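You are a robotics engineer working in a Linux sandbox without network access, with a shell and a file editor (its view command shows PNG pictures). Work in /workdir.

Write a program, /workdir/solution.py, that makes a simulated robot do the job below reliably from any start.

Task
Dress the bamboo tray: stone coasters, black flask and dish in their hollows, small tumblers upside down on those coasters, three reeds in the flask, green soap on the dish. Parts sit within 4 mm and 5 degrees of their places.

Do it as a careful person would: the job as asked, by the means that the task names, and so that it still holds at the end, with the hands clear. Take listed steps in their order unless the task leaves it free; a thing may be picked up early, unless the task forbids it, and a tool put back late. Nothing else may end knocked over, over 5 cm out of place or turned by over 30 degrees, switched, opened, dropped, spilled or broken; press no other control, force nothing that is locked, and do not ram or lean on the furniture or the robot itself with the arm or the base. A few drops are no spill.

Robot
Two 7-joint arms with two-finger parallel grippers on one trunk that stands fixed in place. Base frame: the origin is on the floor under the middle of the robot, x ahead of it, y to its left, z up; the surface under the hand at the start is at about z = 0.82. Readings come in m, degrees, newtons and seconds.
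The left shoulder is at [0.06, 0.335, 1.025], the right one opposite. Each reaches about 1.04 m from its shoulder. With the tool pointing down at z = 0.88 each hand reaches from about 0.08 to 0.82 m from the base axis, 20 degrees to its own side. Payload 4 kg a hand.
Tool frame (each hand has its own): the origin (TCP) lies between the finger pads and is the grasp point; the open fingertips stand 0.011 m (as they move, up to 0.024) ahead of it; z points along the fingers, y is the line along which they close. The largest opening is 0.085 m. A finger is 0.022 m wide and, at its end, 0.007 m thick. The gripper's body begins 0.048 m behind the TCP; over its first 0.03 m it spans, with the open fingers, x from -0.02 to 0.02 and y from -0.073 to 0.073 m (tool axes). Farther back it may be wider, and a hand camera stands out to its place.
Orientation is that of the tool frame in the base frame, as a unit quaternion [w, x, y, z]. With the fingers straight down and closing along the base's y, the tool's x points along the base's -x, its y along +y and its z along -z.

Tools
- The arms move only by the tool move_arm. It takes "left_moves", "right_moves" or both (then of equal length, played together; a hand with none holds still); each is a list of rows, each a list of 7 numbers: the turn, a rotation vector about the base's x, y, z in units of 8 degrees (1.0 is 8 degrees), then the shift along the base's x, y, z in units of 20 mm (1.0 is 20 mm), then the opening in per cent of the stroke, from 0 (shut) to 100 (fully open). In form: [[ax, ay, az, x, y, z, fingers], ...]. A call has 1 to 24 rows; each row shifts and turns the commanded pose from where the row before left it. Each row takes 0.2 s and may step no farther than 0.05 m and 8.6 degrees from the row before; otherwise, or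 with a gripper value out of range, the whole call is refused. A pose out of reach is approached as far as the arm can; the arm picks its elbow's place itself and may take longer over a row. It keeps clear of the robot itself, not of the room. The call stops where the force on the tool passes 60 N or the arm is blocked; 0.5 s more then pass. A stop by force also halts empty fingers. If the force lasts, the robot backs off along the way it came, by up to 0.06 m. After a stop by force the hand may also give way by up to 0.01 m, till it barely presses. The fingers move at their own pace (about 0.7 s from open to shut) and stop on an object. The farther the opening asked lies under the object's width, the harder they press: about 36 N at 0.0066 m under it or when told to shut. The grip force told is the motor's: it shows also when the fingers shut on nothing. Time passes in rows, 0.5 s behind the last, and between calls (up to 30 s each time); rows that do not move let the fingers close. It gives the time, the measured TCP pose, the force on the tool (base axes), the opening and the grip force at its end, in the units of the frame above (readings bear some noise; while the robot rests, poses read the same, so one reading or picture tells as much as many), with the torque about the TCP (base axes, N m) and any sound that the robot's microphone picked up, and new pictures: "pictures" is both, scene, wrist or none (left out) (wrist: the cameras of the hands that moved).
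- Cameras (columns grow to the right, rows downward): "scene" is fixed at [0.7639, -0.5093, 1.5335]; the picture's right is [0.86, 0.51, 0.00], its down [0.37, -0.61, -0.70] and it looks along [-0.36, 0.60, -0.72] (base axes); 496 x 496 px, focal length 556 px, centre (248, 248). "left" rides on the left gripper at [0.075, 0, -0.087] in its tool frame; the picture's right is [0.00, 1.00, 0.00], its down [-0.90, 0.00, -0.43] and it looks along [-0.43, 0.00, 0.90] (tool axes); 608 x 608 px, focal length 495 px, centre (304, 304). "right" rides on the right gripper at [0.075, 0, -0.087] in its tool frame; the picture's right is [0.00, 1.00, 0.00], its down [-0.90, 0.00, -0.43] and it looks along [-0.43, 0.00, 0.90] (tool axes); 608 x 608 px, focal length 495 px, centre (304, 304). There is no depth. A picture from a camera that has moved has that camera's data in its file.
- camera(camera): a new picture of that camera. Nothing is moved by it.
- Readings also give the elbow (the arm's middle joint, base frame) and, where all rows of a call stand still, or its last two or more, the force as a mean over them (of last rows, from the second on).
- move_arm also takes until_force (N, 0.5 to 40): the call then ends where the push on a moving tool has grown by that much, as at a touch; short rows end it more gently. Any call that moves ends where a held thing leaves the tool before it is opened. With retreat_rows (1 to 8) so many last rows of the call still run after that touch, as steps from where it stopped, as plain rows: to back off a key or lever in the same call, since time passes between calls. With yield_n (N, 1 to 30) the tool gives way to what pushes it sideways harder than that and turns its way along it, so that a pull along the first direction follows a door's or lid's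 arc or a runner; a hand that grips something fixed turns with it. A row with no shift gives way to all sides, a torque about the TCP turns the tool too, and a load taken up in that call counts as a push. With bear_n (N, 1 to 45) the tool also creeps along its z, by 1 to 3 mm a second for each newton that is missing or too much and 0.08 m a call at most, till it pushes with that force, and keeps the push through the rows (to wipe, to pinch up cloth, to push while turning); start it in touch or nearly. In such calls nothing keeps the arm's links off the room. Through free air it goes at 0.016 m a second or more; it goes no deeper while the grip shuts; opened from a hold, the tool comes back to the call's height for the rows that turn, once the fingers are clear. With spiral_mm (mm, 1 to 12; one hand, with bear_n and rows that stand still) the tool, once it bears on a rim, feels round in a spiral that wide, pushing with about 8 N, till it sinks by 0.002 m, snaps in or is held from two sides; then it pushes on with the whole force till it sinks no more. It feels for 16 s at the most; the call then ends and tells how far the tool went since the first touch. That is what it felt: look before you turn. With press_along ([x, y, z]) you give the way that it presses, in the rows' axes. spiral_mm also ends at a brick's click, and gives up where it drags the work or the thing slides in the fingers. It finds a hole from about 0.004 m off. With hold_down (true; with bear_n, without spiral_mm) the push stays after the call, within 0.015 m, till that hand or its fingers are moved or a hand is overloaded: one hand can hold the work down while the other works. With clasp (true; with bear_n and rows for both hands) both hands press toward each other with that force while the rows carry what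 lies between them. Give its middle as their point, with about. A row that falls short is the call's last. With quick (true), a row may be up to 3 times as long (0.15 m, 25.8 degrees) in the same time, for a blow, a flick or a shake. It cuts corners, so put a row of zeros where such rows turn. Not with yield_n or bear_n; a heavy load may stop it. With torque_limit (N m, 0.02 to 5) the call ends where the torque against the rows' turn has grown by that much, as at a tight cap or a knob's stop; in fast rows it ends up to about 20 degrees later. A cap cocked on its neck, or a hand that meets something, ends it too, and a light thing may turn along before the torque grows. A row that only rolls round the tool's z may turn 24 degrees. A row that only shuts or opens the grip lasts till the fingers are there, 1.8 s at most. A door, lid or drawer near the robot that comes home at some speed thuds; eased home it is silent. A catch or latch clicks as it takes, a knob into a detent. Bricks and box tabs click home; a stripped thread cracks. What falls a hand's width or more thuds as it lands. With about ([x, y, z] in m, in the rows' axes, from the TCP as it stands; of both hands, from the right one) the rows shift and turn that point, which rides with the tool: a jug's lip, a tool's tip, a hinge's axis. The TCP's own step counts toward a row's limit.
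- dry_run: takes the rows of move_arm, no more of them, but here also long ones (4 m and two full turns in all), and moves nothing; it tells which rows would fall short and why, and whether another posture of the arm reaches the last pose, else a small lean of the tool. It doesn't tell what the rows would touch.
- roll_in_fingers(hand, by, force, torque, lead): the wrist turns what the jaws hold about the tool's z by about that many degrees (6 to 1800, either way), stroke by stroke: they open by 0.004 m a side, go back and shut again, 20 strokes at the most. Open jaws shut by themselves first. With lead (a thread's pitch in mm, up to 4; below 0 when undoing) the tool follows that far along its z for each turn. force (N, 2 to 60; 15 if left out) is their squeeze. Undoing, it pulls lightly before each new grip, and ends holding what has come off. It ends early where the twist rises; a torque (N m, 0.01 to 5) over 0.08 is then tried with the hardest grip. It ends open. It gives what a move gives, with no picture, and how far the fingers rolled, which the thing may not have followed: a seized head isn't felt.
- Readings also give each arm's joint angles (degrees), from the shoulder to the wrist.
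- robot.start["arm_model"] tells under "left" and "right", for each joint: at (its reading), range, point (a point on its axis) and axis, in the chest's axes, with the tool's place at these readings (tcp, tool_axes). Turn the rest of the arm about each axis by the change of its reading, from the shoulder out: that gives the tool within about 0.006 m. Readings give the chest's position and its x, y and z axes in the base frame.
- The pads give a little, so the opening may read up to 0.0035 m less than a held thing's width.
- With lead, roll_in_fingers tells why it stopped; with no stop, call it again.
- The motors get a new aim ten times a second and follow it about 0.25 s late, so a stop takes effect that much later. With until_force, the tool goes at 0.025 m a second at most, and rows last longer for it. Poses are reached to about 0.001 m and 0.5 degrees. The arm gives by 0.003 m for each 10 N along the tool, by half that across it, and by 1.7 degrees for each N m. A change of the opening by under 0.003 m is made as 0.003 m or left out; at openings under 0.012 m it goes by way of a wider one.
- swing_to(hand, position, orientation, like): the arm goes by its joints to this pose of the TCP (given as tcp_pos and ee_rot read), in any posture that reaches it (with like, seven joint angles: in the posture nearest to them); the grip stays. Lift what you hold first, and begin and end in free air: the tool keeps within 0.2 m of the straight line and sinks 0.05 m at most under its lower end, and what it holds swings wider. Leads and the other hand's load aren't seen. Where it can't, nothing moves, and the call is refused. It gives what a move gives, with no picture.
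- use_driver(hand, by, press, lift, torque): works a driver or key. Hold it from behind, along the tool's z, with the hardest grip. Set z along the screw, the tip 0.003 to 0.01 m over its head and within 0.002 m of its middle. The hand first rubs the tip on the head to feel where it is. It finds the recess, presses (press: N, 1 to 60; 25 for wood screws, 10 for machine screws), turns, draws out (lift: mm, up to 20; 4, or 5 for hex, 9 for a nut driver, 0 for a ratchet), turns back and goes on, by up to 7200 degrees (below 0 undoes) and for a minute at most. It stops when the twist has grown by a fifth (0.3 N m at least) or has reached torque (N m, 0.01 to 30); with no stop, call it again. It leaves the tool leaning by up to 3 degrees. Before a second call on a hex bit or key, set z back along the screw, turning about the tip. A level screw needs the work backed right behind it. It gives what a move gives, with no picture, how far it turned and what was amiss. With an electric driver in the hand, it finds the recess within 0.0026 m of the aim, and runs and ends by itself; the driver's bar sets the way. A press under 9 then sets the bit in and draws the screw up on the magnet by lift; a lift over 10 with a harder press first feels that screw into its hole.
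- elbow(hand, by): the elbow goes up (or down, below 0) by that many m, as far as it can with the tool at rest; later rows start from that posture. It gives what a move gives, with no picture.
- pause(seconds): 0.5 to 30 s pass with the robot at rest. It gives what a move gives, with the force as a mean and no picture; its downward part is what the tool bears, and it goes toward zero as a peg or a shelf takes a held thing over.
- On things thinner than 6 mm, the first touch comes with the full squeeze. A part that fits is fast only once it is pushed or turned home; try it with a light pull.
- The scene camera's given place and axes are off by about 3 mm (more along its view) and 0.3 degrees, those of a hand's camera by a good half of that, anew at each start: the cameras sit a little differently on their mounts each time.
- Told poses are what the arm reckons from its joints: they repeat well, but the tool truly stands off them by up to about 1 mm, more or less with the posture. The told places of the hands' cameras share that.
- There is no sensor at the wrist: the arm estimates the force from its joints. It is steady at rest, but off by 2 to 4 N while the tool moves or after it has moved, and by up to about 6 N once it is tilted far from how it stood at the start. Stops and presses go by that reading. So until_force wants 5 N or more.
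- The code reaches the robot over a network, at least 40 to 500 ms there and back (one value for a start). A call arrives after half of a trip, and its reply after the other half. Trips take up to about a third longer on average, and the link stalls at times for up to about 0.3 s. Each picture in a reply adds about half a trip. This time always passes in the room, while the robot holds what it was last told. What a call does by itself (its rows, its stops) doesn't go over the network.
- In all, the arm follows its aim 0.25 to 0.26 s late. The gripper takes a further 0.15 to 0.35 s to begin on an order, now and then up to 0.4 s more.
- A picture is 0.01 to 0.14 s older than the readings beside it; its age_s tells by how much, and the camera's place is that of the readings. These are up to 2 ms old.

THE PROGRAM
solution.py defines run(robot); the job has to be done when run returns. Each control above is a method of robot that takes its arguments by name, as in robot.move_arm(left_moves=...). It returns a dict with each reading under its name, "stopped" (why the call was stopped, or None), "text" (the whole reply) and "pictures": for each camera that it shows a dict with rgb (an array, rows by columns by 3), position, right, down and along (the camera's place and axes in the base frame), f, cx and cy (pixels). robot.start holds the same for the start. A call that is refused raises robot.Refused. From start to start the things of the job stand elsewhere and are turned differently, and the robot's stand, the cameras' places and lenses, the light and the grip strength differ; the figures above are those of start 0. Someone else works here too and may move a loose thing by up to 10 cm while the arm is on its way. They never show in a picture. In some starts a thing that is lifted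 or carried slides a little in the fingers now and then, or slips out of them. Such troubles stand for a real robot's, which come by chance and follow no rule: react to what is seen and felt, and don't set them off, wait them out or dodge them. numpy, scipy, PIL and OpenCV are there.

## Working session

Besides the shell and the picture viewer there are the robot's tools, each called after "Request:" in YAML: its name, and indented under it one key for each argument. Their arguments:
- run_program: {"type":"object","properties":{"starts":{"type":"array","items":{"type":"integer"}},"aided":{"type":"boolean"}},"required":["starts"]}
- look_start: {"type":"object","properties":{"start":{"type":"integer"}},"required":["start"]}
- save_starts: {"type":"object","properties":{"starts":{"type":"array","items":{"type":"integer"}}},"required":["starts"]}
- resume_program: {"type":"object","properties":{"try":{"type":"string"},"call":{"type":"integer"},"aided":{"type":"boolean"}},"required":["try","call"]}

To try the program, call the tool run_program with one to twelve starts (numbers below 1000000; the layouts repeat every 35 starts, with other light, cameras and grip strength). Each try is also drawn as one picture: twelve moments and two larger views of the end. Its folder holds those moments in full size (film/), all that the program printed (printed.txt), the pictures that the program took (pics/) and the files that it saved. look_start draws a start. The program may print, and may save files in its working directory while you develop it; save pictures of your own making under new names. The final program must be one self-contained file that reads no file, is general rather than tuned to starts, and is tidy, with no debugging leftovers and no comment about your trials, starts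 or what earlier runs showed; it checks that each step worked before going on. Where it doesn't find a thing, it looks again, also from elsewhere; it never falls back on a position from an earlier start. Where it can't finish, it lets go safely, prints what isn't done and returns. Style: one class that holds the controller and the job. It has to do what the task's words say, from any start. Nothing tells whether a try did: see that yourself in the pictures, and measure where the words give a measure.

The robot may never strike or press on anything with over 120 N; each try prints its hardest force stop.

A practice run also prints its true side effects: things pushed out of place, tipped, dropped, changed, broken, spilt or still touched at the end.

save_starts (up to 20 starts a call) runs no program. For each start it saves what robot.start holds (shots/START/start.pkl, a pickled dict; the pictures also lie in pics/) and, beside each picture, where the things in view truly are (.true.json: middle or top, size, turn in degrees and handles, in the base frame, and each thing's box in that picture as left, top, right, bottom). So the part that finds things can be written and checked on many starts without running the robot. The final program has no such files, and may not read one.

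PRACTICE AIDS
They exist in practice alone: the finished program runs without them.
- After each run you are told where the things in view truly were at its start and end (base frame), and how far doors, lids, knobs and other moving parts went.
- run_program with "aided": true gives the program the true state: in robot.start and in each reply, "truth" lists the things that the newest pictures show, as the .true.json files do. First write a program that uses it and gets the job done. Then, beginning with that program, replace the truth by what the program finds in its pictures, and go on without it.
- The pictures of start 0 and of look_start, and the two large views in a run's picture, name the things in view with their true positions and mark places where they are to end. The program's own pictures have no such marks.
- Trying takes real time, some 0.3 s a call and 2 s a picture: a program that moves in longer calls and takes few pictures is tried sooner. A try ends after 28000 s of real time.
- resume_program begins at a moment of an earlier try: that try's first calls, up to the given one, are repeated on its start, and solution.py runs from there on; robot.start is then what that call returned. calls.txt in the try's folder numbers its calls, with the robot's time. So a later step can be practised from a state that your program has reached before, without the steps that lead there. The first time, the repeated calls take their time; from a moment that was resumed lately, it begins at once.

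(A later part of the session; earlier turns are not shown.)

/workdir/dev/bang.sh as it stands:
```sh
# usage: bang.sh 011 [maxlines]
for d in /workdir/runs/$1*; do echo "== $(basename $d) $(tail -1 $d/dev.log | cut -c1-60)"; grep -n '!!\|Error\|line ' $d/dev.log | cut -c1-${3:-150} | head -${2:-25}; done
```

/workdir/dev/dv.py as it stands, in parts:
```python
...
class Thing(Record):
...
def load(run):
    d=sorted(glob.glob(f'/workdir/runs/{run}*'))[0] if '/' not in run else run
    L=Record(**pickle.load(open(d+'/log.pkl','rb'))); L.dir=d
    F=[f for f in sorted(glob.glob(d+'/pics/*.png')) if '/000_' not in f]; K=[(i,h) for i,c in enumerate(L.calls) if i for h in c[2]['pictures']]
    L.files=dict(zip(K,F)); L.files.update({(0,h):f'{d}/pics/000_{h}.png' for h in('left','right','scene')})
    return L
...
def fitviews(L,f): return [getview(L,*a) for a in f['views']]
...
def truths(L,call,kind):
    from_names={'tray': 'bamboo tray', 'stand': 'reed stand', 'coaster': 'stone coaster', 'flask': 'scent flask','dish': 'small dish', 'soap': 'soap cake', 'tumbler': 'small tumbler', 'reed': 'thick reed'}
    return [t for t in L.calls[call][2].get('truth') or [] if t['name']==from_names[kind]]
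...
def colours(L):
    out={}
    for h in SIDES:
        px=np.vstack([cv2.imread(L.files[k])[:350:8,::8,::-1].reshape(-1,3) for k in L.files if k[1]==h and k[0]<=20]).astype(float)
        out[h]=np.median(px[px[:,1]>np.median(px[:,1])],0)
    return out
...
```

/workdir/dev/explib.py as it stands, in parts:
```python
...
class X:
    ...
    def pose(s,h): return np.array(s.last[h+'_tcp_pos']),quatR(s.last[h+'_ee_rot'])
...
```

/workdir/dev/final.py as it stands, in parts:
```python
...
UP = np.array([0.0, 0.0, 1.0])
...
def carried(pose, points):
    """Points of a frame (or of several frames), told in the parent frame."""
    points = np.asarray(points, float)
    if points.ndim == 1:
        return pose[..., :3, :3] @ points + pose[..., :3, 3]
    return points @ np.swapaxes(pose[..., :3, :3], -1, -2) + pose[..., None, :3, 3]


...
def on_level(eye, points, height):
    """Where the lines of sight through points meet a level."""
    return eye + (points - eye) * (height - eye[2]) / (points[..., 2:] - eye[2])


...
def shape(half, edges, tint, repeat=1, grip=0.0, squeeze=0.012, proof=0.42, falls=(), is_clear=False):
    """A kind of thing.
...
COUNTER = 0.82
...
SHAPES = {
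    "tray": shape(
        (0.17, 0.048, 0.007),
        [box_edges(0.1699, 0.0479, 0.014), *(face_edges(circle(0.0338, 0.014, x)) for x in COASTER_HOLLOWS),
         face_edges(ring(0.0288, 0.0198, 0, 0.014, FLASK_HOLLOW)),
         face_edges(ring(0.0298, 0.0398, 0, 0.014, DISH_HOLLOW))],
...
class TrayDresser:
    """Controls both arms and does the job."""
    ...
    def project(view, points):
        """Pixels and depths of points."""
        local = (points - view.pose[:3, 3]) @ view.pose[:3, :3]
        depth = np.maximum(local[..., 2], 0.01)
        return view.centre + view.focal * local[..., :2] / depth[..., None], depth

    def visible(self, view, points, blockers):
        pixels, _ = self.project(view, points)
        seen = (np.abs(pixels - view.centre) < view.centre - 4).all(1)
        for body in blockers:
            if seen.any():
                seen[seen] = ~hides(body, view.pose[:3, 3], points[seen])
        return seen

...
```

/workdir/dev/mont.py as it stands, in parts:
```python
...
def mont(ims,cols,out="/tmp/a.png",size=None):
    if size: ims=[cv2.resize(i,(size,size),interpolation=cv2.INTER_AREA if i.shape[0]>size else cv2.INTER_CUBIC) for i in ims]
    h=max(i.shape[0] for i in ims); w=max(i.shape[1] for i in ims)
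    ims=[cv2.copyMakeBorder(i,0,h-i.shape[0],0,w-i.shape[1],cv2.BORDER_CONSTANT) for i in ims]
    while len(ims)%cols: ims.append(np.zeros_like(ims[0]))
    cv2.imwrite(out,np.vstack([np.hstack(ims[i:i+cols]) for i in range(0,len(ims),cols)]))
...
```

Request:
run_program:
  starts: [27,29,30,48,62,40,44,53]
  aided: true

```text
start 27: the program ran to its end; ended at 694 s after 269 calls; force stops 0; side effects: none; picture: runs/018_start27/film.png
truly, at the start (base frame, m): bamboo tray middle [0.735, 0.1, 0.827], turned -90.0 degrees; stone coaster middle [0.648, 0.346, 0.825], turned 48.0 degrees; small tumbler middle [0.543, 0.263, 0.859], turned -90.0 degrees; stone coaster middle [0.628, 0.243, 0.825], turned 16.0 degrees; small tumbler middle [0.528, 0.164, 0.859], turned -113.0 degrees; scent flask middle [0.634, 0.138, 0.855], turned -26.0 degrees; thick reed middle [0.611, 0.018, 0.911], turned -89.0 degrees; thick reed middle [0.612, -0.014, 0.911], turned -89.0 degrees; thick reed middle [0.613, -0.046, 0.911], turned -89.0 degrees; small dish middle [0.519, -0.007, 0.827], turned -56.0 degrees; soap cake middle [0.714, -0.189, 0.828], turned 6.0 degrees; reed stand middle [0.614, -0.015, 0.837], turned -89.0 degrees
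truly, at the end (base frame, m): bamboo tray middle [0.735, 0.1, 0.827], turned -90.0 degrees; stone coaster middle [0.735, 0.141, 0.836], turned 33.0 degrees; small tumbler middle [0.735, 0.227, 0.881], turned 120.0 degrees; stone coaster middle [0.736, 0.225, 0.836], turned -14.0 degrees; small tumbler middle [0.735, 0.142, 0.881], turned 114.0 degrees; scent flask middle [0.736, 0.057, 0.866], turned -90.0 degrees; thick reed middle [0.736, 0.057, 0.931], turned -14.0 degrees; thick reed middle [0.736, 0.077, 0.931], turned -45.0 degrees; thick reed middle [0.736, 0.037, 0.931], turned -59.0 degrees; small dish middle [0.736, -0.026, 0.838], turned 90.0 degrees; soap cake middle [0.736, -0.026, 0.851], turned -9.0 degrees
truly, parts that move: hair dryer switch slides from 0 (shut) to 16 (open) mm: -0 at the start, -0 to -0 on the way, -0 at the end
The tray is dressed.

start 29: the program ran to its end; ended at 571 s after 250 calls; force stops 0; side effects: none; picture: runs/018_start29/film.png
truly, at the start (base frame, m): bamboo tray middle [0.682, -0.016, 0.827], turned -90.0 degrees; stone coaster middle [0.478, 0.147, 0.825], turned 9.0 degrees; small tumbler middle [0.566, 0.28, 0.859], turned -145.0 degrees; stone coaster middle [0.576, 0.11, 0.825], turned -75.0 degrees; small tumbler middle [0.459, -0.001, 0.859], turned -156.0 degrees; scent flask middle [0.547, -0.009, 0.855], turned -13.0 degrees; thick reed middle [0.587, -0.086, 0.911], turned -102.0 degrees; thick reed middle [0.58, -0.117, 0.911], turned -102.0 degrees; thick reed middle [0.574, -0.149, 0.911], turned -102.0 degrees; small dish middle [0.476, -0.208, 0.827], turned 9.0 degrees; soap cake middle [0.697, -0.263, 0.828], turned 7.0 degrees; reed stand middle [0.582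, -0.12, 0.837], turned -102.0 degrees
truly, at the end (base frame, m): bamboo tray middle [0.682, -0.016, 0.827], turned -90.0 degrees; stone coaster middle [0.683, 0.025, 0.836], turned 23.0 degrees; small tumbler middle [0.681, 0.109, 0.881], turned 132.0 degrees; stone coaster middle [0.683, 0.11, 0.836], turned -89.0 degrees; small tumbler middle [0.681, 0.026, 0.881], turned 127.0 degrees; scent flask middle [0.682, -0.059, 0.866], turned 90.0 degrees; thick reed middle [0.682, -0.059, 0.931], turned -150.0 degrees; thick reed middle [0.682, -0.079, 0.931], turned -104.0 degrees; thick reed middle [0.682, -0.039, 0.931], turned -135.0 degrees; small dish middle [0.683, -0.142, 0.838], turned 90.0 degrees; soap cake middle [0.684, -0.142, 0.851], turned 66.0 degrees; drinking glass middle [0.633, -0.542, 0.864], turned -83.0 degrees
truly, parts that move: hair dryer switch slides from 0 (shut) to 16 (open) mm: -0 at the start, -0 to -0 on the way, -0 at the end
The tray is dressed.

start 30: the program ran to its end; ended at 561 s after 250 calls; force stops 0; side effects: none; picture: runs/018_start30/film.png
truly, at the start (base frame, m): bamboo tray middle [0.735, -0.1, 0.827], turned -90.0 degrees; stone coaster middle [0.547, 0.042, 0.825], turned -88.0 degrees; small tumbler middle [0.611, 0.211, 0.859], turned -144.0 degrees; stone coaster middle [0.607, -0.114, 0.825], turned 154.0 degrees; small tumbler middle [0.519, -0.144, 0.859], turned 95.0 degrees; scent flask middle [0.523, -0.368, 0.855], turned -20.0 degrees; thick reed middle [0.637, -0.21, 0.911], turned -95.0 degrees; thick reed middle [0.634, -0.242, 0.911], turned -95.0 degrees; thick reed middle [0.632, -0.274, 0.911], turned -95.0 degrees; small dish middle [0.542, -0.272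, 0.827], turned -94.0 degrees; soap cake middle [0.679, -0.399, 0.828], turned 108.0 degrees; reed stand middle [0.636, -0.244, 0.837], turned -95.0 degrees
truly, at the end (base frame, m): bamboo tray middle [0.735, -0.1, 0.827], turned -90.0 degrees; stone coaster middle [0.735, 0.025, 0.836], turned -44.0 degrees; small tumbler middle [0.735, 0.026, 0.881], turned -155.0 degrees; stone coaster middle [0.735, -0.058, 0.836], turned -160.0 degrees; small tumbler middle [0.734, -0.058, 0.881], turned -110.0 degrees; scent flask middle [0.736, -0.142, 0.866], turned -90.0 degrees; thick reed middle [0.735, -0.163, 0.931], turned -59.0 degrees; thick reed middle [0.737, -0.122, 0.931], turned -134.0 degrees; thick reed middle [0.736, -0.142, 0.931], turned -149.0 degrees; small dish middle [0.735, -0.226, 0.838], turned -90.0 degrees; soap cake middle [0.736, -0.226, 0.851], turned 108.0 degrees; drinking glass middle [0.683, -0.642, 0.864], turned -83.0 degrees; cleaning cloth middle [0.597, 0.848, 0.823], its own corners [[0.487, 0.963, 0.823], [0.481, 0.745, 0.823], [0.701, 0.738, 0.823], [0.707, 0.955, 0.823]], 100% lying open
truly, parts that move: hair dryer switch slides from 0 (shut) to 16 (open) mm: -0 at the start, -0 to -0 on the way, -0 at the end
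The tray is dressed.

start 48: the program ran to its end; ended at 522 s after 245 calls; force stops 0; side effects: none; picture: runs/018_start48/film.png
truly, at the start (base frame, m): bamboo tray middle [0.676, -0.021, 0.827], turned -89.0 degrees; stone coaster middle [0.607, 0.241, 0.825], turned -62.0 degrees; small tumbler middle [0.494, 0.303, 0.859], turned -48.0 degrees; stone coaster middle [0.54, 0.092, 0.825], turned -116.0 degrees; small tumbler middle [0.562, -0.042, 0.859], turned -68.0 degrees; scent flask middle [0.47, -0.06, 0.855], turned -86.0 degrees; thick reed middle [0.559, -0.135, 0.911], turned -100.0 degrees; thick reed middle [0.553, -0.167, 0.911], turned -100.0 degrees; thick reed middle [0.548, -0.198, 0.911], turned -100.0 degrees; small dish middle [0.455, -0.189, 0.827], turned 160.0 degrees; soap cake middle [0.576, -0.276, 0.828], turned -4.0 degrees; reed stand middle [0.555, -0.169, 0.837], turned -100.0 degrees
truly, at the end (base frame, m): bamboo tray middle [0.676, -0.021, 0.827], turned -89.0 degrees; stone coaster middle [0.676, 0.021, 0.836], turned -135.0 degrees; small tumbler middle [0.676, 0.021, 0.881], turned 97.0 degrees; stone coaster middle [0.672, 0.105, 0.836], turned -175.0 degrees; small tumbler middle [0.673, 0.105, 0.881], turned 69.0 degrees; scent flask middle [0.678, -0.063, 0.866], turned -89.0 degrees; thick reed middle [0.677, -0.063, 0.931], turned -149.0 degrees; thick reed middle [0.677, -0.043, 0.931], turned -110.0 degrees; thick reed middle [0.677, -0.084, 0.931], turned -13.0 degrees; small dish middle [0.68, -0.147, 0.838], turned -88.0 degrees; soap cake middle [0.68, -0.146, 0.851], turned -23.0 degrees; drinking glass middle [0.633, -0.542, 0.864], turned -83.0 degrees
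truly, parts that move: hair dryer switch slides from 0 (shut) to 16 (open) mm: -0 at the start, -0 to -0 on the way, -0 at the end
The tray is dressed.

start 62: the program ran to its end; ended at 591 s after 266 calls; force stops 0; side effects: none; picture: runs/018_start62/film.png
truly, at the start (base frame, m): bamboo tray middle [0.735, 0.1, 0.827], turned -90.0 degrees; stone coaster middle [0.648, 0.346, 0.825], turned 48.0 degrees; small tumbler middle [0.543, 0.263, 0.859], turned -90.0 degrees; stone coaster middle [0.628, 0.243, 0.825], turned 16.0 degrees; small tumbler middle [0.528, 0.164, 0.859], turned -113.0 degrees; scent flask middle [0.634, 0.138, 0.855], turned -26.0 degrees; thick reed middle [0.611, 0.018, 0.911], turned -89.0 degrees; thick reed middle [0.612, -0.014, 0.911], turned -89.0 degrees; thick reed middle [0.613, -0.046, 0.911], turned -89.0 degrees; small dish middle [0.519, -0.007, 0.827], turned -56.0 degrees; soap cake middle [0.714, -0.189, 0.828], turned 6.0 degrees; reed stand middle [0.614, -0.015, 0.837], turned -89.0 degrees
truly, at the end (base frame, m): bamboo tray middle [0.735, 0.1, 0.827], turned -90.0 degrees; stone coaster middle [0.735, 0.142, 0.836], turned 33.0 degrees; small tumbler middle [0.735, 0.225, 0.881], turned 119.0 degrees; stone coaster middle [0.736, 0.227, 0.836], turned 59.0 degrees; small tumbler middle [0.735, 0.142, 0.881], turned 113.0 degrees; scent flask middle [0.735, 0.057, 0.866], turned -90.0 degrees; thick reed middle [0.735, 0.057, 0.931], turned -29.0 degrees; thick reed middle [0.734, 0.078, 0.931], turned -43.0 degrees; thick reed middle [0.735, 0.037, 0.931], turned -58.0 degrees; small dish middle [0.736, -0.026, 0.838], turned 90.0 degrees; soap cake middle [0.736, -0.026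, 0.851], turned -9.0 degrees
truly, parts that move: bamboo box drawer slides from 0 (shut) to 150 (open) mm: 0 at the start, 0 to 0 on the way, 0 at the end; hair dryer switch slides from 0 (shut) to 16 (open) mm: -0 at the start, -0 to -0 on the way, -0 at the end
The tray is dressed.

start 40: the program ran to its end; ended at 1583 s after 551 calls; force stops 0; side effects: none; picture: runs/018_start40/film.png
truly, at the start (base frame, m): bamboo tray middle [0.635, -0.108, 0.827], turned -90.0 degrees; stone coaster middle [0.555, 0.173, 0.825], turned -159.0 degrees; small tumbler middle [0.429, 0.146, 0.859], turned 8.0 degrees; stone coaster middle [0.515, -0.039, 0.825], turned -84.0 degrees; small tumbler middle [0.417, -0.042, 0.859], turned -77.0 degrees; scent flask middle [0.628, -0.378, 0.855], turned -162.0 degrees; thick reed middle [0.519, -0.259, 0.911], turned -92.0 degrees; thick reed middle [0.518, -0.291, 0.911], turned -92.0 degrees; thick reed middle [0.517, -0.323, 0.911], turned -92.0 degrees; small dish middle [0.433, -0.267, 0.827], turned -85.0 degrees; soap cake middle [0.479, -0.179, 0.828], turned 93.0 degrees; reed stand middle [0.52, -0.293, 0.837], turned -92.0 degrees
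truly, at the end (base frame, m): bamboo tray middle [0.635, -0.108, 0.827], turned -90.0 degrees; stone coaster middle [0.636, -0.067, 0.836], turned -173.0 degrees; small tumbler middle [0.636, -0.066, 0.881], turned -35.0 degrees; stone coaster middle [0.635, 0.018, 0.836], turned -98.0 degrees; scent flask middle [0.635, -0.151, 0.866], turned -90.0 degrees; thick reed middle [0.635, -0.13, 0.931], turned -11.0 degrees; thick reed middle [0.634, -0.171, 0.931], turned -75.0 degrees; thick reed middle [0.635, -0.151, 0.931], turned -107.0 degrees; small dish middle [0.635, -0.234, 0.838], turned -90.0 degrees; soap cake middle [0.635, -0.234, 0.851], turned 169.0 degrees; drinking glass middle [0.583, -0.642, 0.864], turned -83.0 degrees
truly, parts that move: hair dryer switch slides from 0 (shut) to 16 (open) mm: -0 at the start, -0 to -0 on the way, -0 at the end
Not done: a tumbler isn't seen to be in its place.

start 44: the program ran to its end; ended at 754 s after 298 calls; force stops 0; side effects: none; picture: runs/018_start44/film.png
truly, at the start (base frame, m): bamboo tray middle [0.736, -0.004, 0.827], turned -89.0 degrees; stone coaster middle [0.691, 0.235, 0.825], turned -122.0 degrees; small tumbler middle [0.536, 0.156, 0.859], turned 32.0 degrees; stone coaster middle [0.554, 0.285, 0.825], turned 71.0 degrees; small tumbler middle [0.51, 0.002, 0.859], turned 75.0 degrees; scent flask middle [0.577, -0.309, 0.855], turned -57.0 degrees; thick reed middle [0.633, -0.083, 0.911], turned -95.0 degrees; thick reed middle [0.63, -0.115, 0.911], turned -95.0 degrees; thick reed middle [0.627, -0.147, 0.911], turned -95.0 degrees; small dish middle [0.545, -0.129, 0.827], turned -136.0 degrees; soap cake middle [0.675, -0.314, 0.828],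 turned 15.0 degrees; reed stand middle [0.632, -0.117, 0.837], turned -95.0 degrees
truly, at the end (base frame, m): bamboo tray middle [0.736, -0.004, 0.827], turned -89.0 degrees; stone coaster middle [0.735, 0.121, 0.836], turned -123.0 degrees; small tumbler middle [0.734, 0.122, 0.881], turned -1.0 degrees; stone coaster middle [0.735, 0.038, 0.836], turned -18.0 degrees; small tumbler middle [0.735, 0.038, 0.881], turned -112.0 degrees; scent flask middle [0.736, -0.046, 0.866], turned -89.0 degrees; thick reed middle [0.737, -0.066, 0.931], turned -71.0 degrees; thick reed middle [0.735, -0.025, 0.931], turned -59.0 degrees; thick reed middle [0.736, -0.046, 0.931], turned -164.0 degrees; small dish middle [0.737, -0.13, 0.838], turned -90.0 degrees; soap cake middle [0.738, -0.129, 0.851], turned 75.0 degrees; drinking glass middle [0.683, -0.542, 0.864], turned -83.0 degrees
truly, parts that move: hair dryer switch slides from 0 (shut) to 16 (open) mm: -0 at the start, -0 to -0 on the way, -0 at the end
The tray is dressed.

start 53: the program ran to its end; ended at 513 s after 238 calls; force stops 0; side effects: none; picture: runs/018_start53/film.png
truly, at the start (base frame, m): bamboo tray middle [0.686, -0.11, 0.827], turned -90.0 degrees; stone coaster middle [0.66, 0.141, 0.825], turned 116.0 degrees; small tumbler middle [0.453, 0.1, 0.859], turned -80.0 degrees; stone coaster middle [0.573, -0.045, 0.825], turned -90.0 degrees; small tumbler middle [0.485, -0.031, 0.859], turned 142.0 degrees; scent flask middle [0.552, 0.065, 0.855], turned -145.0 degrees; thick reed middle [0.595, -0.251, 0.911], turned -101.0 degrees; thick reed middle [0.589, -0.282, 0.911], turned -101.0 degrees; thick reed middle [0.583, -0.314, 0.911], turned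 -101.0 degrees; small dish middle [0.504, -0.359, 0.827], turned 6.0 degrees; soap cake middle [0.557, -0.159, 0.828], turned 23.0 degrees; reed stand middle [0.59, -0.284, 0.837], turned -101.0 degrees; paper coaster middle [0.815, -0.252, 0.82], turned -111.0 degrees
truly, at the end (base frame, m): bamboo tray middle [0.686, -0.11, 0.827], turned -90.0 degrees; stone coaster middle [0.687, 0.016, 0.836], turned -169.0 degrees; small tumbler middle [0.686, -0.068, 0.881], turned 140.0 degrees; stone coaster middle [0.686, -0.068, 0.836], turned -74.0 degrees; small tumbler middle [0.686, 0.017, 0.881], turned -113.0 degrees; scent flask middle [0.686, -0.151, 0.866], turned 90.0 degrees; thick reed middle [0.686, -0.151, 0.931], turned -149.0 degrees; thick reed middle [0.686, -0.131, 0.931], turned -105.0 degrees; thick reed middle [0.686, -0.171, 0.931], turned -15.0 degrees; small dish middle [0.687, -0.235, 0.838], turned -90.0 degrees; soap cake middle [0.687, -0.235, 0.851], turned -7.0 degrees; drinking glass middle [0.633, -0.642, 0.864], turned -83.0 degrees; cleaning cloth middle [0.547, 0.848, 0.823], its own corners [[0.437, 0.963, 0.823], [0.431, 0.745, 0.823], [0.651, 0.738, 0.823], [0.657, 0.955, 0.823]], 100% lying open
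truly, parts that move: hair dryer switch slides from 0 (shut) to 16 (open) mm: -0 at the start, -0 to -0 on the way, -0 at the end
The tray is dressed.
```

```bash
cd /workdir/dev && sh bang.sh 018 22 190
```

```text
== 018_start27 269 693.4 END
125:187 492.5 !! confirm failed reed views 1 tint False
126:187 492.5 !! inspect reed
147:210 546.5 !! confirm failed reed views 1 tint False
148:210 546.5 !! inspect reed
183:249 640.7 !! put ended holding
== 018_start29 250 571.2 END
== 018_start30 250 560.7 END
== 018_start40 551 1583.1 END
13: 23  90.5 !! unwind right
62: 88 237.2 !! confirm failed dish views 1 tint False
63: 89 239.1 !! pick -> False
66: 91 243.4 !! confirm failed dish views 1 tint False
67: 91 243.4 !! find dish
68: 94 250.6 !! unwind right
69: 98 261.5 !! search dish 0.69 [ 399.3 -201.4  820. ] t0 E[0.3 0.6 0.5] T0;
71: 99 267.8 !! unwind right
94:128 346.6 !! SLIP [[0.4181, -0.0417, 0.9696]]
95:128 348.4 !! move right False miss [  0.4  -0.5 -27. ] [ 0.  -0.2 -0.1] q [33.1 19.3 -1.4 98.9 -7.7 54.2 44.6] model [ 35.   18.1   0.   95.2   7.8  59.1 -43.6]
96:128 348.4 !! pick -> False
97:128 348.4 !! find tumbler
98:129 348.4 !! TEXT heard: thud, thud
99:132 355.8 !! search tumbler 0.15 [431.1  85.  875.5] t94 E[-36.8 -59.8  13.7] T0; 0.15 [376.4 139.7 871.2] t103 ; 0.14 [433.   93.1 855.8] t90 ;
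100:132 355.8 !! inspect tumbler
105:138 390.2 !! confirm failed tumbler views 1 tint True
106:139 391.8 !! pick -> False
107:139 391.8 !! inspect tumbler
112:145 409.7 !! confirm failed tumbler views 1 tint True
113:146 411.3 !! pick -> False
114:146 411.3 !! inspect tumbler
118:150 423.4 !! unwind right
== 018_start44 298 754.1 END
19: 31 109.5 !! SLIP [[0.6892, 0.2368, 0.9125]]
20: 31 111.2 !! move left False miss [ -0.3  -0.2 -30.8] [0. 0. 0.] q [-15.5  46.6 -35.9  72.6  17.9  53.1  29.5] model [ -3.   39.9  -0.   70.5 -14.4  57.1  49.7]
21: 31 111.2 !! pick -> False
22: 31 111.2 !! find coaster
23: 35 118.6 !! search coaster 0.87 [691.8 234.9 820. ] t0 E[-0.2 -0.1  0.5] T0; 0.48 [553.2 284.7 834. ] t0 ;
24: 35 118.6 !! inspect coaster
103:147 380.6 !! confirm failed tumbler views 1 tint True
104:148 382.1 !! pick -> False
107:150 385.1 !! confirm failed tumbler views 1 tint True
108:150 385.1 !! find tumbler
109:154 391.8 !! search tumbler 0.38 [586.8 -26.  820. ] t0 E[-0.2  1.  -0. ] T0;
118:164 410.3 !! SLIP [[0.5891, -0.027, 0.9507]]
119:164 411.8 !! move right False miss [ -0.6   0.2 -45.5] [0. 0. 0.] q [ 11.2  46.7 -46.1  67.6  41.   72.7 -56.4] model [33.  37.9  0.  62.5 -5.9 71.5 34.7]
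120:164 411.8 !! pick -> False
121:164 411.8 !! find tumbler
122:168 418.5 !! search tumbler 0.42 [589.1 -25.5 820. ] t0 E[ 0.1  1.5 -0. ] T0; 0.23 [ 677.9 -117.4  870.8] t88 ; 0.22 [593.6 -25.1 898. ] t180 ;
123:168 418.5 !! inspect tumbler
== 018_start48 245 522.2 END
== 018_start53 238 513.2 END
== 018_start62 266 591.1 END
44: 62 153.3 !! confirm failed flask views 1 tint True
45: 63 154.5 !! pick -> False
48: 65 158.7 !! confirm failed flask views 1 tint True
49: 65 158.7 !! find flask
50: 69 164.4 !! search flask 0.63 [627.5 213.3 820. ] t0 E[-0.5 -0.7 -0. ] T0; 0.30 [641.4 204.  820. ] t0 ;
```

```bash
cd /workdir && sed -n 86,104p runs/018_start40/dev.log | cut -c1-200; cat dev/h6.py; cd dev; cat > k9.py <<'E'
from dv import *
L=load('018_start40')
for i in range(124,133):
    r=L.calls[i][2]; print(i,r['time'],r['left_tcp_pos'],r['right_tcp_pos'],r['right_gripper_width'],[(t['centre'],t['tilt']) for t in truths(L,i,'tumbler')])
ims=[cv2.resize((255*(cv2.imread(L.files[k])/255)**.7).astype(np.uint8),(500,500)) for k in sorted(L.files) if 120<=k[0]<=138]
mont(ims,3)
E
python k9.py
```

```text
120 330.3    misfit dish 0.25
120 330.3 plan tumbler right cost 0.8 w 56 at [417.3 -41.6 820. ] az 75 lean 10
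120 330.3 pick right tumbler
122 337.1    fit tumbler 0.60 [0.1 0.2 1.7] [-0.  -0.  -0.3] tilt 0.0 E[0.4 0.6 1.7] T0
122 337.1    height right 0.1
124 339.9    fit tumbler 0.50 [ 0.  -0.3  0.2] [ 0. -0. -0.] tilt 0.0 E[0.4 0.3 0.2] T0
126 344.1    feel True [-0.1 -0.7 -0.1] F [-0.5, 0.3, -1.5]
127 346.6    fingers right 43.6 -> 0.0545 21.6 [-0.4, 0.5, -1.4]
128 346.6 !! SLIP [[0.4181, -0.0417, 0.9696]]
128 348.4 !! move right False miss [  0.4  -0.5 -27. ] [ 0.  -0.2 -0.1] q [33.1 19.3 -1.4 98.9 -7.7 54.2 44.6] model [ 35.   18.1   0.   95.2   7.8  59.1 -43.6]
128 348.4 !! pick -> False
128 348.4 !! find tumbler
129 348.4 !! TEXT heard: thud, thud
132 355.8 !! search tumbler 0.15 [431.1  85.  875.5] t94 E[-36.8 -59.8  13.7] T0; 0.15 [376.4 139.7 871.2] t103 ; 0.14 [433.   93.1 855.8] t90 ;
132 355.8 !! inspect tumbler
134 376.4    fit tumbler 0.42 [ 6.1 -1.6 -0.2] [0.1 8.3 1.9] tilt 85.9 E[-30.7 -61.3  13.5] T0
134 376.4 plan tumbler left cost 8.8 w 56 at [437.2  84.8 869.7] az 0 lean -19
134 376.4 pick left tumbler
138 390.2    fit tumbler 0.13 [-1.2  1.1  1.1] [0.1 0.7 1.1] tilt 85.2 E[-31.9 -60.2  14.6] T0
# what became of things that slipped out
from dv import *
np.set_printoptions(precision=3)
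for r in sorted(sum((glob.glob('/workdir/runs/%s*'%a) for a in sys.argv[1:]),[])):
    if not glob.glob(r+'/log.pkl'): continue
    L=load(r)
    for i,(n,a,rep) in enumerate(L.calls):
        if 'left the tool' in (rep.get('stopped') or ''):
            h='left' if 'left_moves' in a else 'right'; p=L.calls[i-1][2]; tcp=np.array(p[h+'_tcp_pos'])
            T=[t for t in p.get('truth') or [] if 'centre' in t]
            if not T: continue
            t0=min(T,key=lambda t:length(np.subtract(t['centre'],tcp)*(1,1,.3)))
            R=Rotation.from_quat(np.roll(p[h+'_ee_rot'],-1)).as_matrix()
            near=lambda rep:min([t for t in rep.get('truth') or [] if t['name']==t0['name']],key=lambda t:length(np.subtract(t['centre'],t0['centre'])),default=None)
            t1,t2=near(rep),near(L.calls[min(i+4,len(L.calls)-1)][2])
            ax=unit(R[:,0]*(1,1,0)); d=lambda t:'-' if t is None else '%s T%d'%((np.subtract(t['centre'],t0['centre'])@np.c_[ax,np.cross(UP,ax),UP]*1000).round().astype(int),t['tilt'])
            print(r[14:],i,t0['name'][-7:],'lean %.0f'%np.degrees(np.arctan2(R[2,0],-R[2,2])),'dt %.1f'%(rep['time']-p['time']),'rise %.0f'%(1000*(rep[h+'_tcp_pos'][2]-tcp[2])),'w',p[h+'_gripper_width'],rep[h+'_gripper_width'],'F',p[h+'_finger_force'],rep[h+'_finger_force'],d(t1),d(t2))
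print(rep['text'][:0])
124 339.9 [0.4202, 0.6392, 1.18] [0.4177, -0.0402, 0.9281] 0.0713 [([0.429, 0.146, 0.859], 0), ([0.417, -0.042, 0.859], 0)]
125 341.4 [0.4202, 0.6392, 1.18] [0.4177, -0.0402, 0.928] 0.0713 [([0.429, 0.146, 0.859], 0), ([0.417, -0.042, 0.859], 0)]
126 344.1 [0.4202, 0.6392, 1.18] [0.4176, -0.0413, 0.8961] 0.0713 [([0.429, 0.146, 0.859], 0), ([0.417, -0.042, 0.859], 0)]
127 346.6 [0.4202, 0.6392, 1.18] [0.4177, -0.0412, 0.8966] 0.0545 [([0.429, 0.146, 0.859], 0), ([0.417, -0.042, 0.859], 0)]
128 348.4 [0.4202, 0.6392, 1.18] [0.4181, -0.0417, 0.9696] 0.0432 [([0.429, 0.146, 0.859], 0), ([0.265, -0.009, 0.465], 124)]
129 351.1 [0.4202, 0.6392, 1.1799] [0.3207, -0.0414, 1.1] 0.0848 [([0.429, 0.146, 0.859], 0), ([0.314, -0.113, 0.027], 88)]
130 352.1 [0.4202, 0.6392, 1.18] [0.3207, -0.0414, 1.1001] 0.0848 [([0.429, 0.146, 0.859], 0), ([0.314, -0.113, 0.027], 88)]
131 354.7 [0.4202, 0.6392, 1.18] [0.3339, -0.0924, 1.1] 0.0848 [([0.429, 0.146, 0.859], 0), ([0.314, -0.113, 0.027], 88)]
132 355.8 [0.4202, 0.6392, 1.18] [0.3338, -0.0922, 1.0999] 0.0848 [([0.429, 0.146, 0.859], 0), ([0.314, -0.113, 0.027], 88)]
```

View /tmp/a.png

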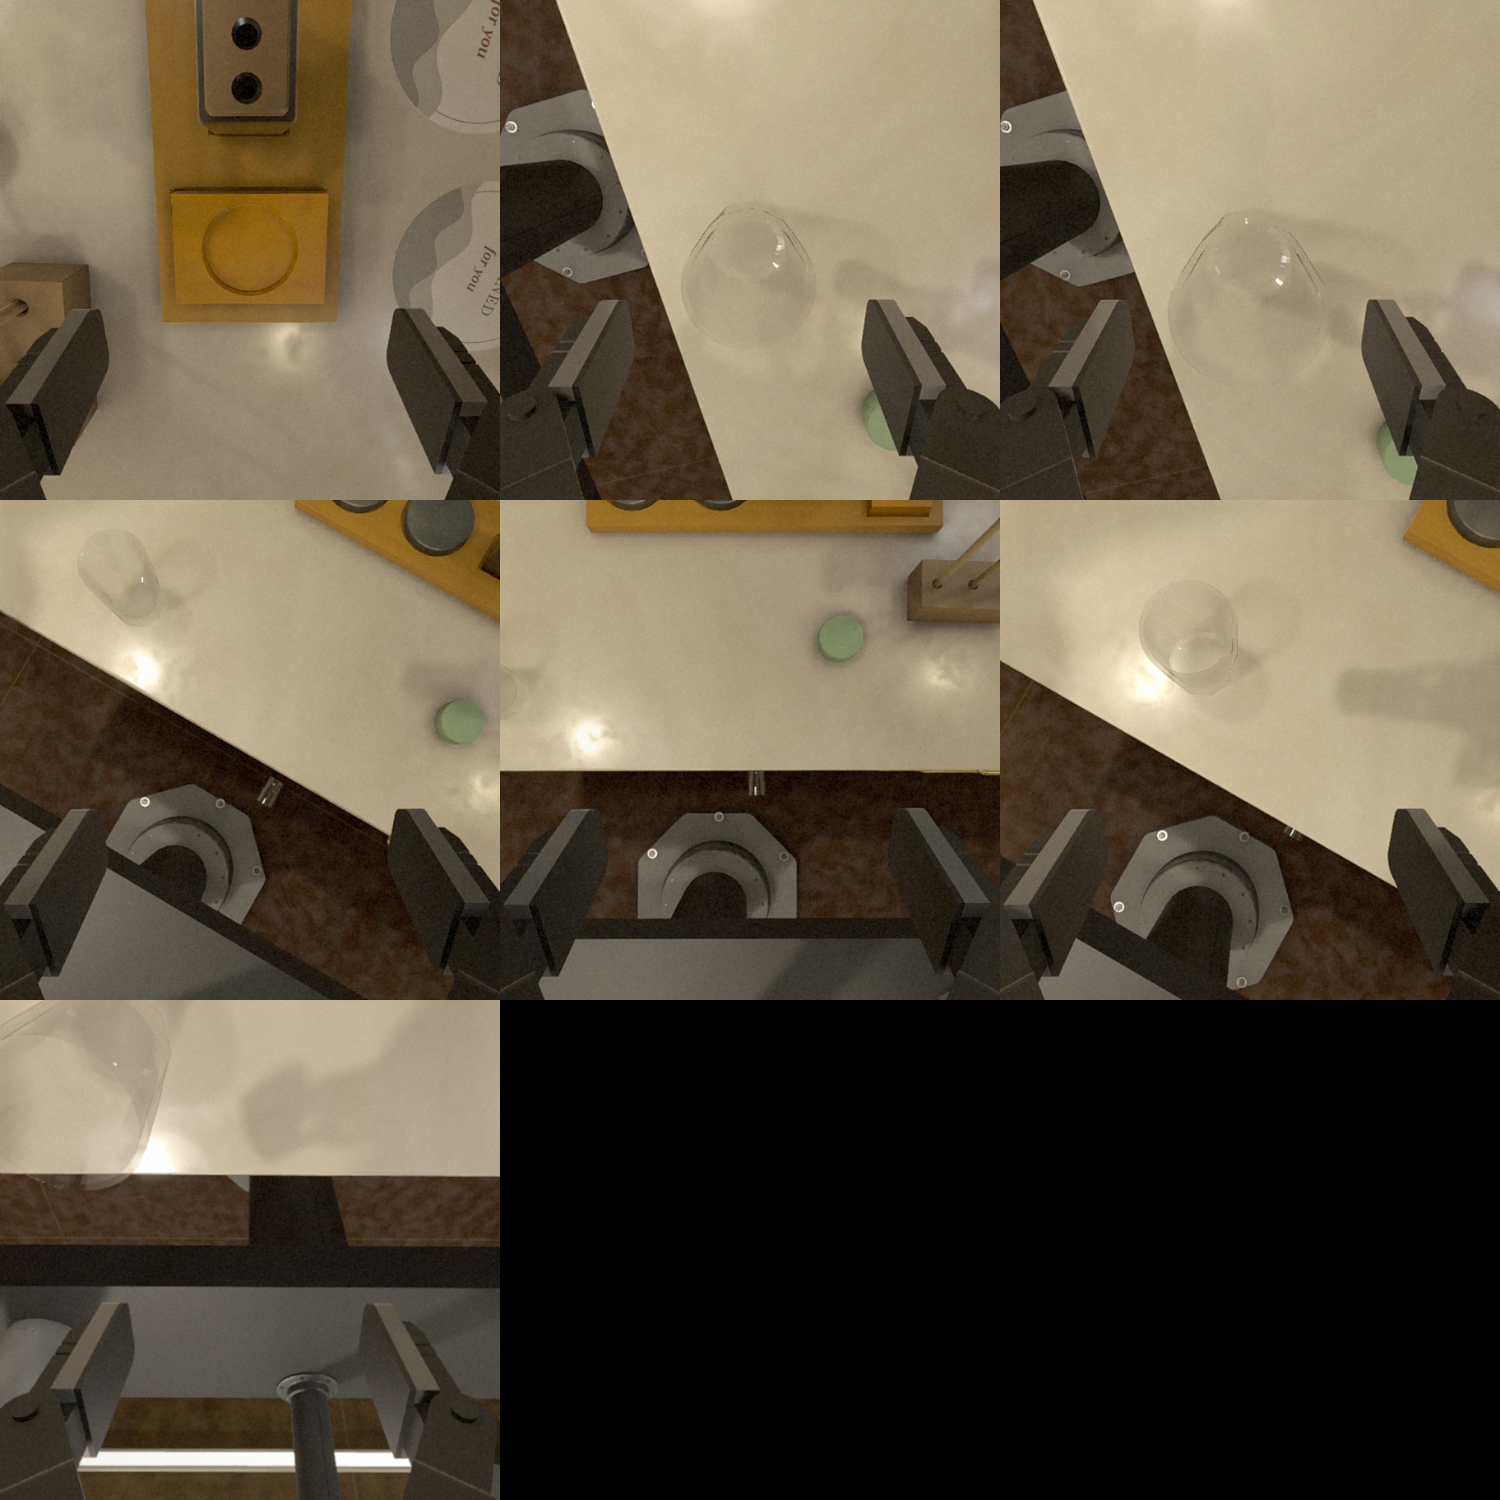

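```bash
cd /workdir/dev && python h6.py 009 01 | cut -c1-170
```

```text
009_start0 60 coaster lean 18 dt 1.3 rise -71 w 0.0636 0.0519 F 36.2 0.0 [  2  -1 -88] T0 [  2  -1 -88] T0
009_start0 128 ll dish lean 10 dt 1.8 rise 90 w 0.076 0.0644 F 35.9 0.0 [ 4  1 -1] T0 [ 4  1 -1] T0
011_start0 104 tumbler lean 18 dt 1.9 rise 87 w 0.0545 0.0435 F 35.3 0.1 [ 63  83 -12] T88 [ 63  83 -12] T88
011_start1 27 coaster lean 18 dt 2.2 rise 7 w 0.0802 0.052 F 0.1 0.2 [ 3 -4  0] T0 [ 3 -4  0] T0
011_start1 231 ck reed lean 25 dt 1.8 rise 83 w 0.0061 0.0 F 29.0 24.9 [0 2 0] T2 [0 2 0] T2
011_start4 47 coaster lean 18 dt 2.4 rise 8 w 0.0803 0.052 F 0.0 0.1 [ 1 -3  0] T0 [ 1 -3  0] T0
012_start1 118 tumbler lean 18 dt 2.4 rise 101 w 0.0547 0.0435 F 30.8 0.0 [ 69 -58   0] T0 [ 69 -58   0] T0
012_start5 103 tumbler lean 18 dt 1.5 rise 62 w 0.0544 0.0432 F 33.0 0.0 [3 0 0] T0 [3 0 0] T0
012_start5 653 ck reed lean 20 dt 1.7 rise -21 w 0.0061 0.0 F 31.2 26.5 [  64 -106 -322] T90 [  66 -144 -322] T90
013_start5 65 t flask lean 18 dt 2.2 rise 97 w 0.0541 0.0419 F 32.5 0.1 [-22 -80 -17] T90 [-22 -80 -17] T90
013_start5 118 ll dish lean 18 dt 1.6 rise 62 w 0.0762 0.0643 F 32.8 0.0 [-1 -1 -1] T0 [-1 -1 -1] T0
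014_start10 103 tumbler lean 10 dt 1.4 rise 54 w 0.055 0.0435 F 32.0 0.1 [-1 -2  0] T0 [-1 -2  0] T0
014_start13 68 t flask lean 10 dt 1.8 rise 95 w 0.054 0.0424 F 40.6 0.0 [-145   21 -376] T82 [  5452 -21316 -60830] T45
014_start13 212 ll dish lean 10 dt 1.6 rise 79 w 0.056 0.0445 F 40.2 0.1 [ 2  3 -1] T0 [ 2  3 -1] T0
014_start67 131 tumbler lean 10 dt 1.3 rise 59 w 0.0551 0.0436 F 23.5 0.0 [-1  3  0] T0 [-1  3  0] T0
017_start25 85 ll dish lean 10 dt 2.4 rise 0 w 0.076 0.0644 F 43.2 0.0 [  35   36 -100] T0 [  35   36 -100] T0
017_start46 86 ll dish lean 18 dt 1.8 rise 68 w 0.076 0.0644 F 32.6 0.1 [ 0 -4 -1] T0 [ 0 -4 -1] T0
017_start46 158 tumbler lean -171 dt 2.1 rise 1 w 0.0775 0.0461 F 0.1 0.2 [-5  1  3] T84 [ -19   99 -168] T34
018_start40 128 tumbler lean 10 dt 1.8 rise 73 w 0.0545 0.0432 F 21.6 0.1 [185  37   0] T0 [185  37   0] T0
018_start44 31 coaster lean 18 dt 1.7 rise 69 w 0.0632 0.0524 F 42.6 0.1 [ 1  1 -1] T0 [ 1  1 -1] T0
018_start44 164 tumbler lean 10 dt 1.5 rise 54 w 0.0552 0.0432 F 42.8 0.0 [2 0 0] T0 [2 0 0] T0
```

```bash
cd /workdir/dev && cat > k10.py <<'E'
from dv import *
import collections, multiprocessing as mp
def tint(D,th,pose,views,others):
    spread,cols=0.3 if th.shape.is_round else .42,[]
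    inside=carried(pose,(D.scatter[:60,:3]*spread+UP)*th.shape.half)
    for v in views:
        pts=on_level(v.pose[:3,3],inside,COUNTER) if th.shape.is_clear else inside
        px=D.project(v,pts[D.visible(v,pts,v.blockers+others)])[0].round().astype(int)
        cols+=list((v.image[px[:,1],px[:,0]]+4)/(D.counter_colours[v.hand]+4))
    if len(cols)<8: return None
    r,g,b=np.median(np.log(cols),0); return r-g,b-g
def job(d):
    L=load(d); D=TrayDresser(Record(start=L.calls[0][2])); D.counter_colours=colours(L); out=[]
    for f in L.fits:
        if not f['guess'] and not f['held'] and f['support']>.5 and f['kind'] in('reed','soap','coaster','flask','tumbler','stand'):
            th=Thing(kind=f['kind'],shape=SHAPES[f['kind']]); O=[Record(**o) for o in f['others']]
            t=tint(D,th,f['pose'],fitviews(L,f),O if th.kind=='tumbler' else [o for o in O if o.half[0]<.004] if th.kind!='reed' else [])
            if t: out.append((f['kind'],*t,d[14:],f['call']))
    return out
if __name__=='__main__':
    R=sum(mp.Pool(2).map(job,[d for d in sorted(glob.glob('/workdir/runs/01[478]_start*')) if d[14:] not in('017_start27','018_start40','014_start13')]),[])
    for k in SHAPES:
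        r=[x for x in R if x[0]==k]
        if not r: continue
        a=np.array([x[1:3] for x in r]); print(k,len(r),'bounds',SHAPES[k].tint,'r',np.percentile(a[:,0],[0,1,50,99,100]),'b',np.percentile(a[:,1],[0,1,50,99,100]))
        (l0,h0),(l1,h1)=SHAPES[k].tint
        print('   out:',[(x[3],x[4],round(float(x[1]),2),round(float(x[2]),2)) for x in r if not(l0<x[1]<h0 and l1<x[2]<h1)][:8])
E
OMP_NUM_THREADS=1 python k10.py; sed -n 122,128p ../runs/018_start27/dev.log; sed -n 178,188p ../runs/018_start27/dev.log
```

```text
stand 162 bounds ((0.05, 0.4), (-0.6, -0.05)) r [0.17 0.17 0.21 0.24 0.25] b [-0.35 -0.32 -0.27 -0.21 -0.2 ]
   out: []
coaster 153 bounds ((-0.3, 0.06), (-0.1, 0.4)) r [-0.13 -0.12 -0.07 -0.03 -0.02] b [-0.05 -0.03  0.05  0.11  0.12]
   out: []
flask 460 bounds ((-0.5, 0.5), (-0.7, 0.6)) r [-0.05  0.01  0.22  0.28  0.31] b [-0.71 -0.4  -0.26  0.01  0.2 ]
   out: [('014_start14', 231, 0.29, -0.71)]
soap 102 bounds ((-0.6, -0.1), (-0.45, 0.15)) r [-0.26 -0.26 -0.23 -0.2  -0.19] b [-0.21 -0.2  -0.15 -0.11 -0.1 ]
   out: []
tumbler 107 bounds ((-0.1, 0.1), (-0.2, 0.2)) r [-0.02 -0.01  0.01  0.03  0.03] b [-0.04 -0.04  0.    0.04  0.05]
   out: []
reed 309 bounds ((0.02, 0.26), (-0.55, -0.05)) r [-0.01  0.06  0.14  0.2   0.21] b [-0.38 -0.36 -0.25 -0.11 -0.04]
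   out: [('018_start27', 187, -0.0, -0.05), ('018_start27', 210, -0.01, -0.04)]
185 489.4    fingers left 14.0 -> 0.014 0.1 [0.1, -0.5, 1.6]
187 492.5    fit flask 0.68 [-0.2 -0.1  0.1] [-0.  -0.  -0.1] tilt 0.0 E[ 0.9 -0.3  0.1] T0
187 492.5    fit reed 0.69 [-0.1 -0.1 -0. ] [ 1.3  1.1 -0. ] tilt 1.7 E[ 0.4 -0.1 -0. ] T1
187 492.5 !! confirm failed reed views 1 tint False
187 492.5 !! inspect reed
189 496.3    fit flask 0.81 [0.2 0.1 0.1] [-0.   0.  -0.2] tilt 0.0 E[0.6 0.  0.1] T0
189 496.3    fit reed 0.80 [-0.3 -0.4 -0.2] [-0.2  0.3  0. ] tilt 1.8 E[-0.  -0.  -0.2] T1
242 625.4 put right 
244 629.4    fit soap* 0.77 [ 2.4  0.  -2. ] [ 0.  -0.3  0. ] tilt 0.2 E[0.3 0.2 2.4] T1
244 629.4    height right 3.0
246 632.9    fit soap* 0.67 [ 0.3 -0.1 -0.5] [ 0.  -0.1  0. ] tilt 0.2 E[-0.3  0.6  1.8] T1
248 638.3    feel False [0.2 0.  9.3] F [2.7, 1.4, 2.7]
249 640.7 !! put ended holding
249 640.7 put right 
251 644.1    fit soap* 0.79 [-0.3  0.1  0.5] [ 0.  -0.1 -0. ] tilt 0.4 E[0.5 0.4 0.7] T0
253 647.6    fit soap* 0.65 [ 0.2 -0.  -0.4] [-0.1  0.1 -0. ] tilt 0.4 E[ 0.6 -0.1  1.1] T1
258 657.5    feel False [0.5 0.4 8.9] F [0.5, -0.4, 1.9]
259 659.8    fingers right 50.0 -> 0.0495 0.2 [0.8, -0.2, 0.9]
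```

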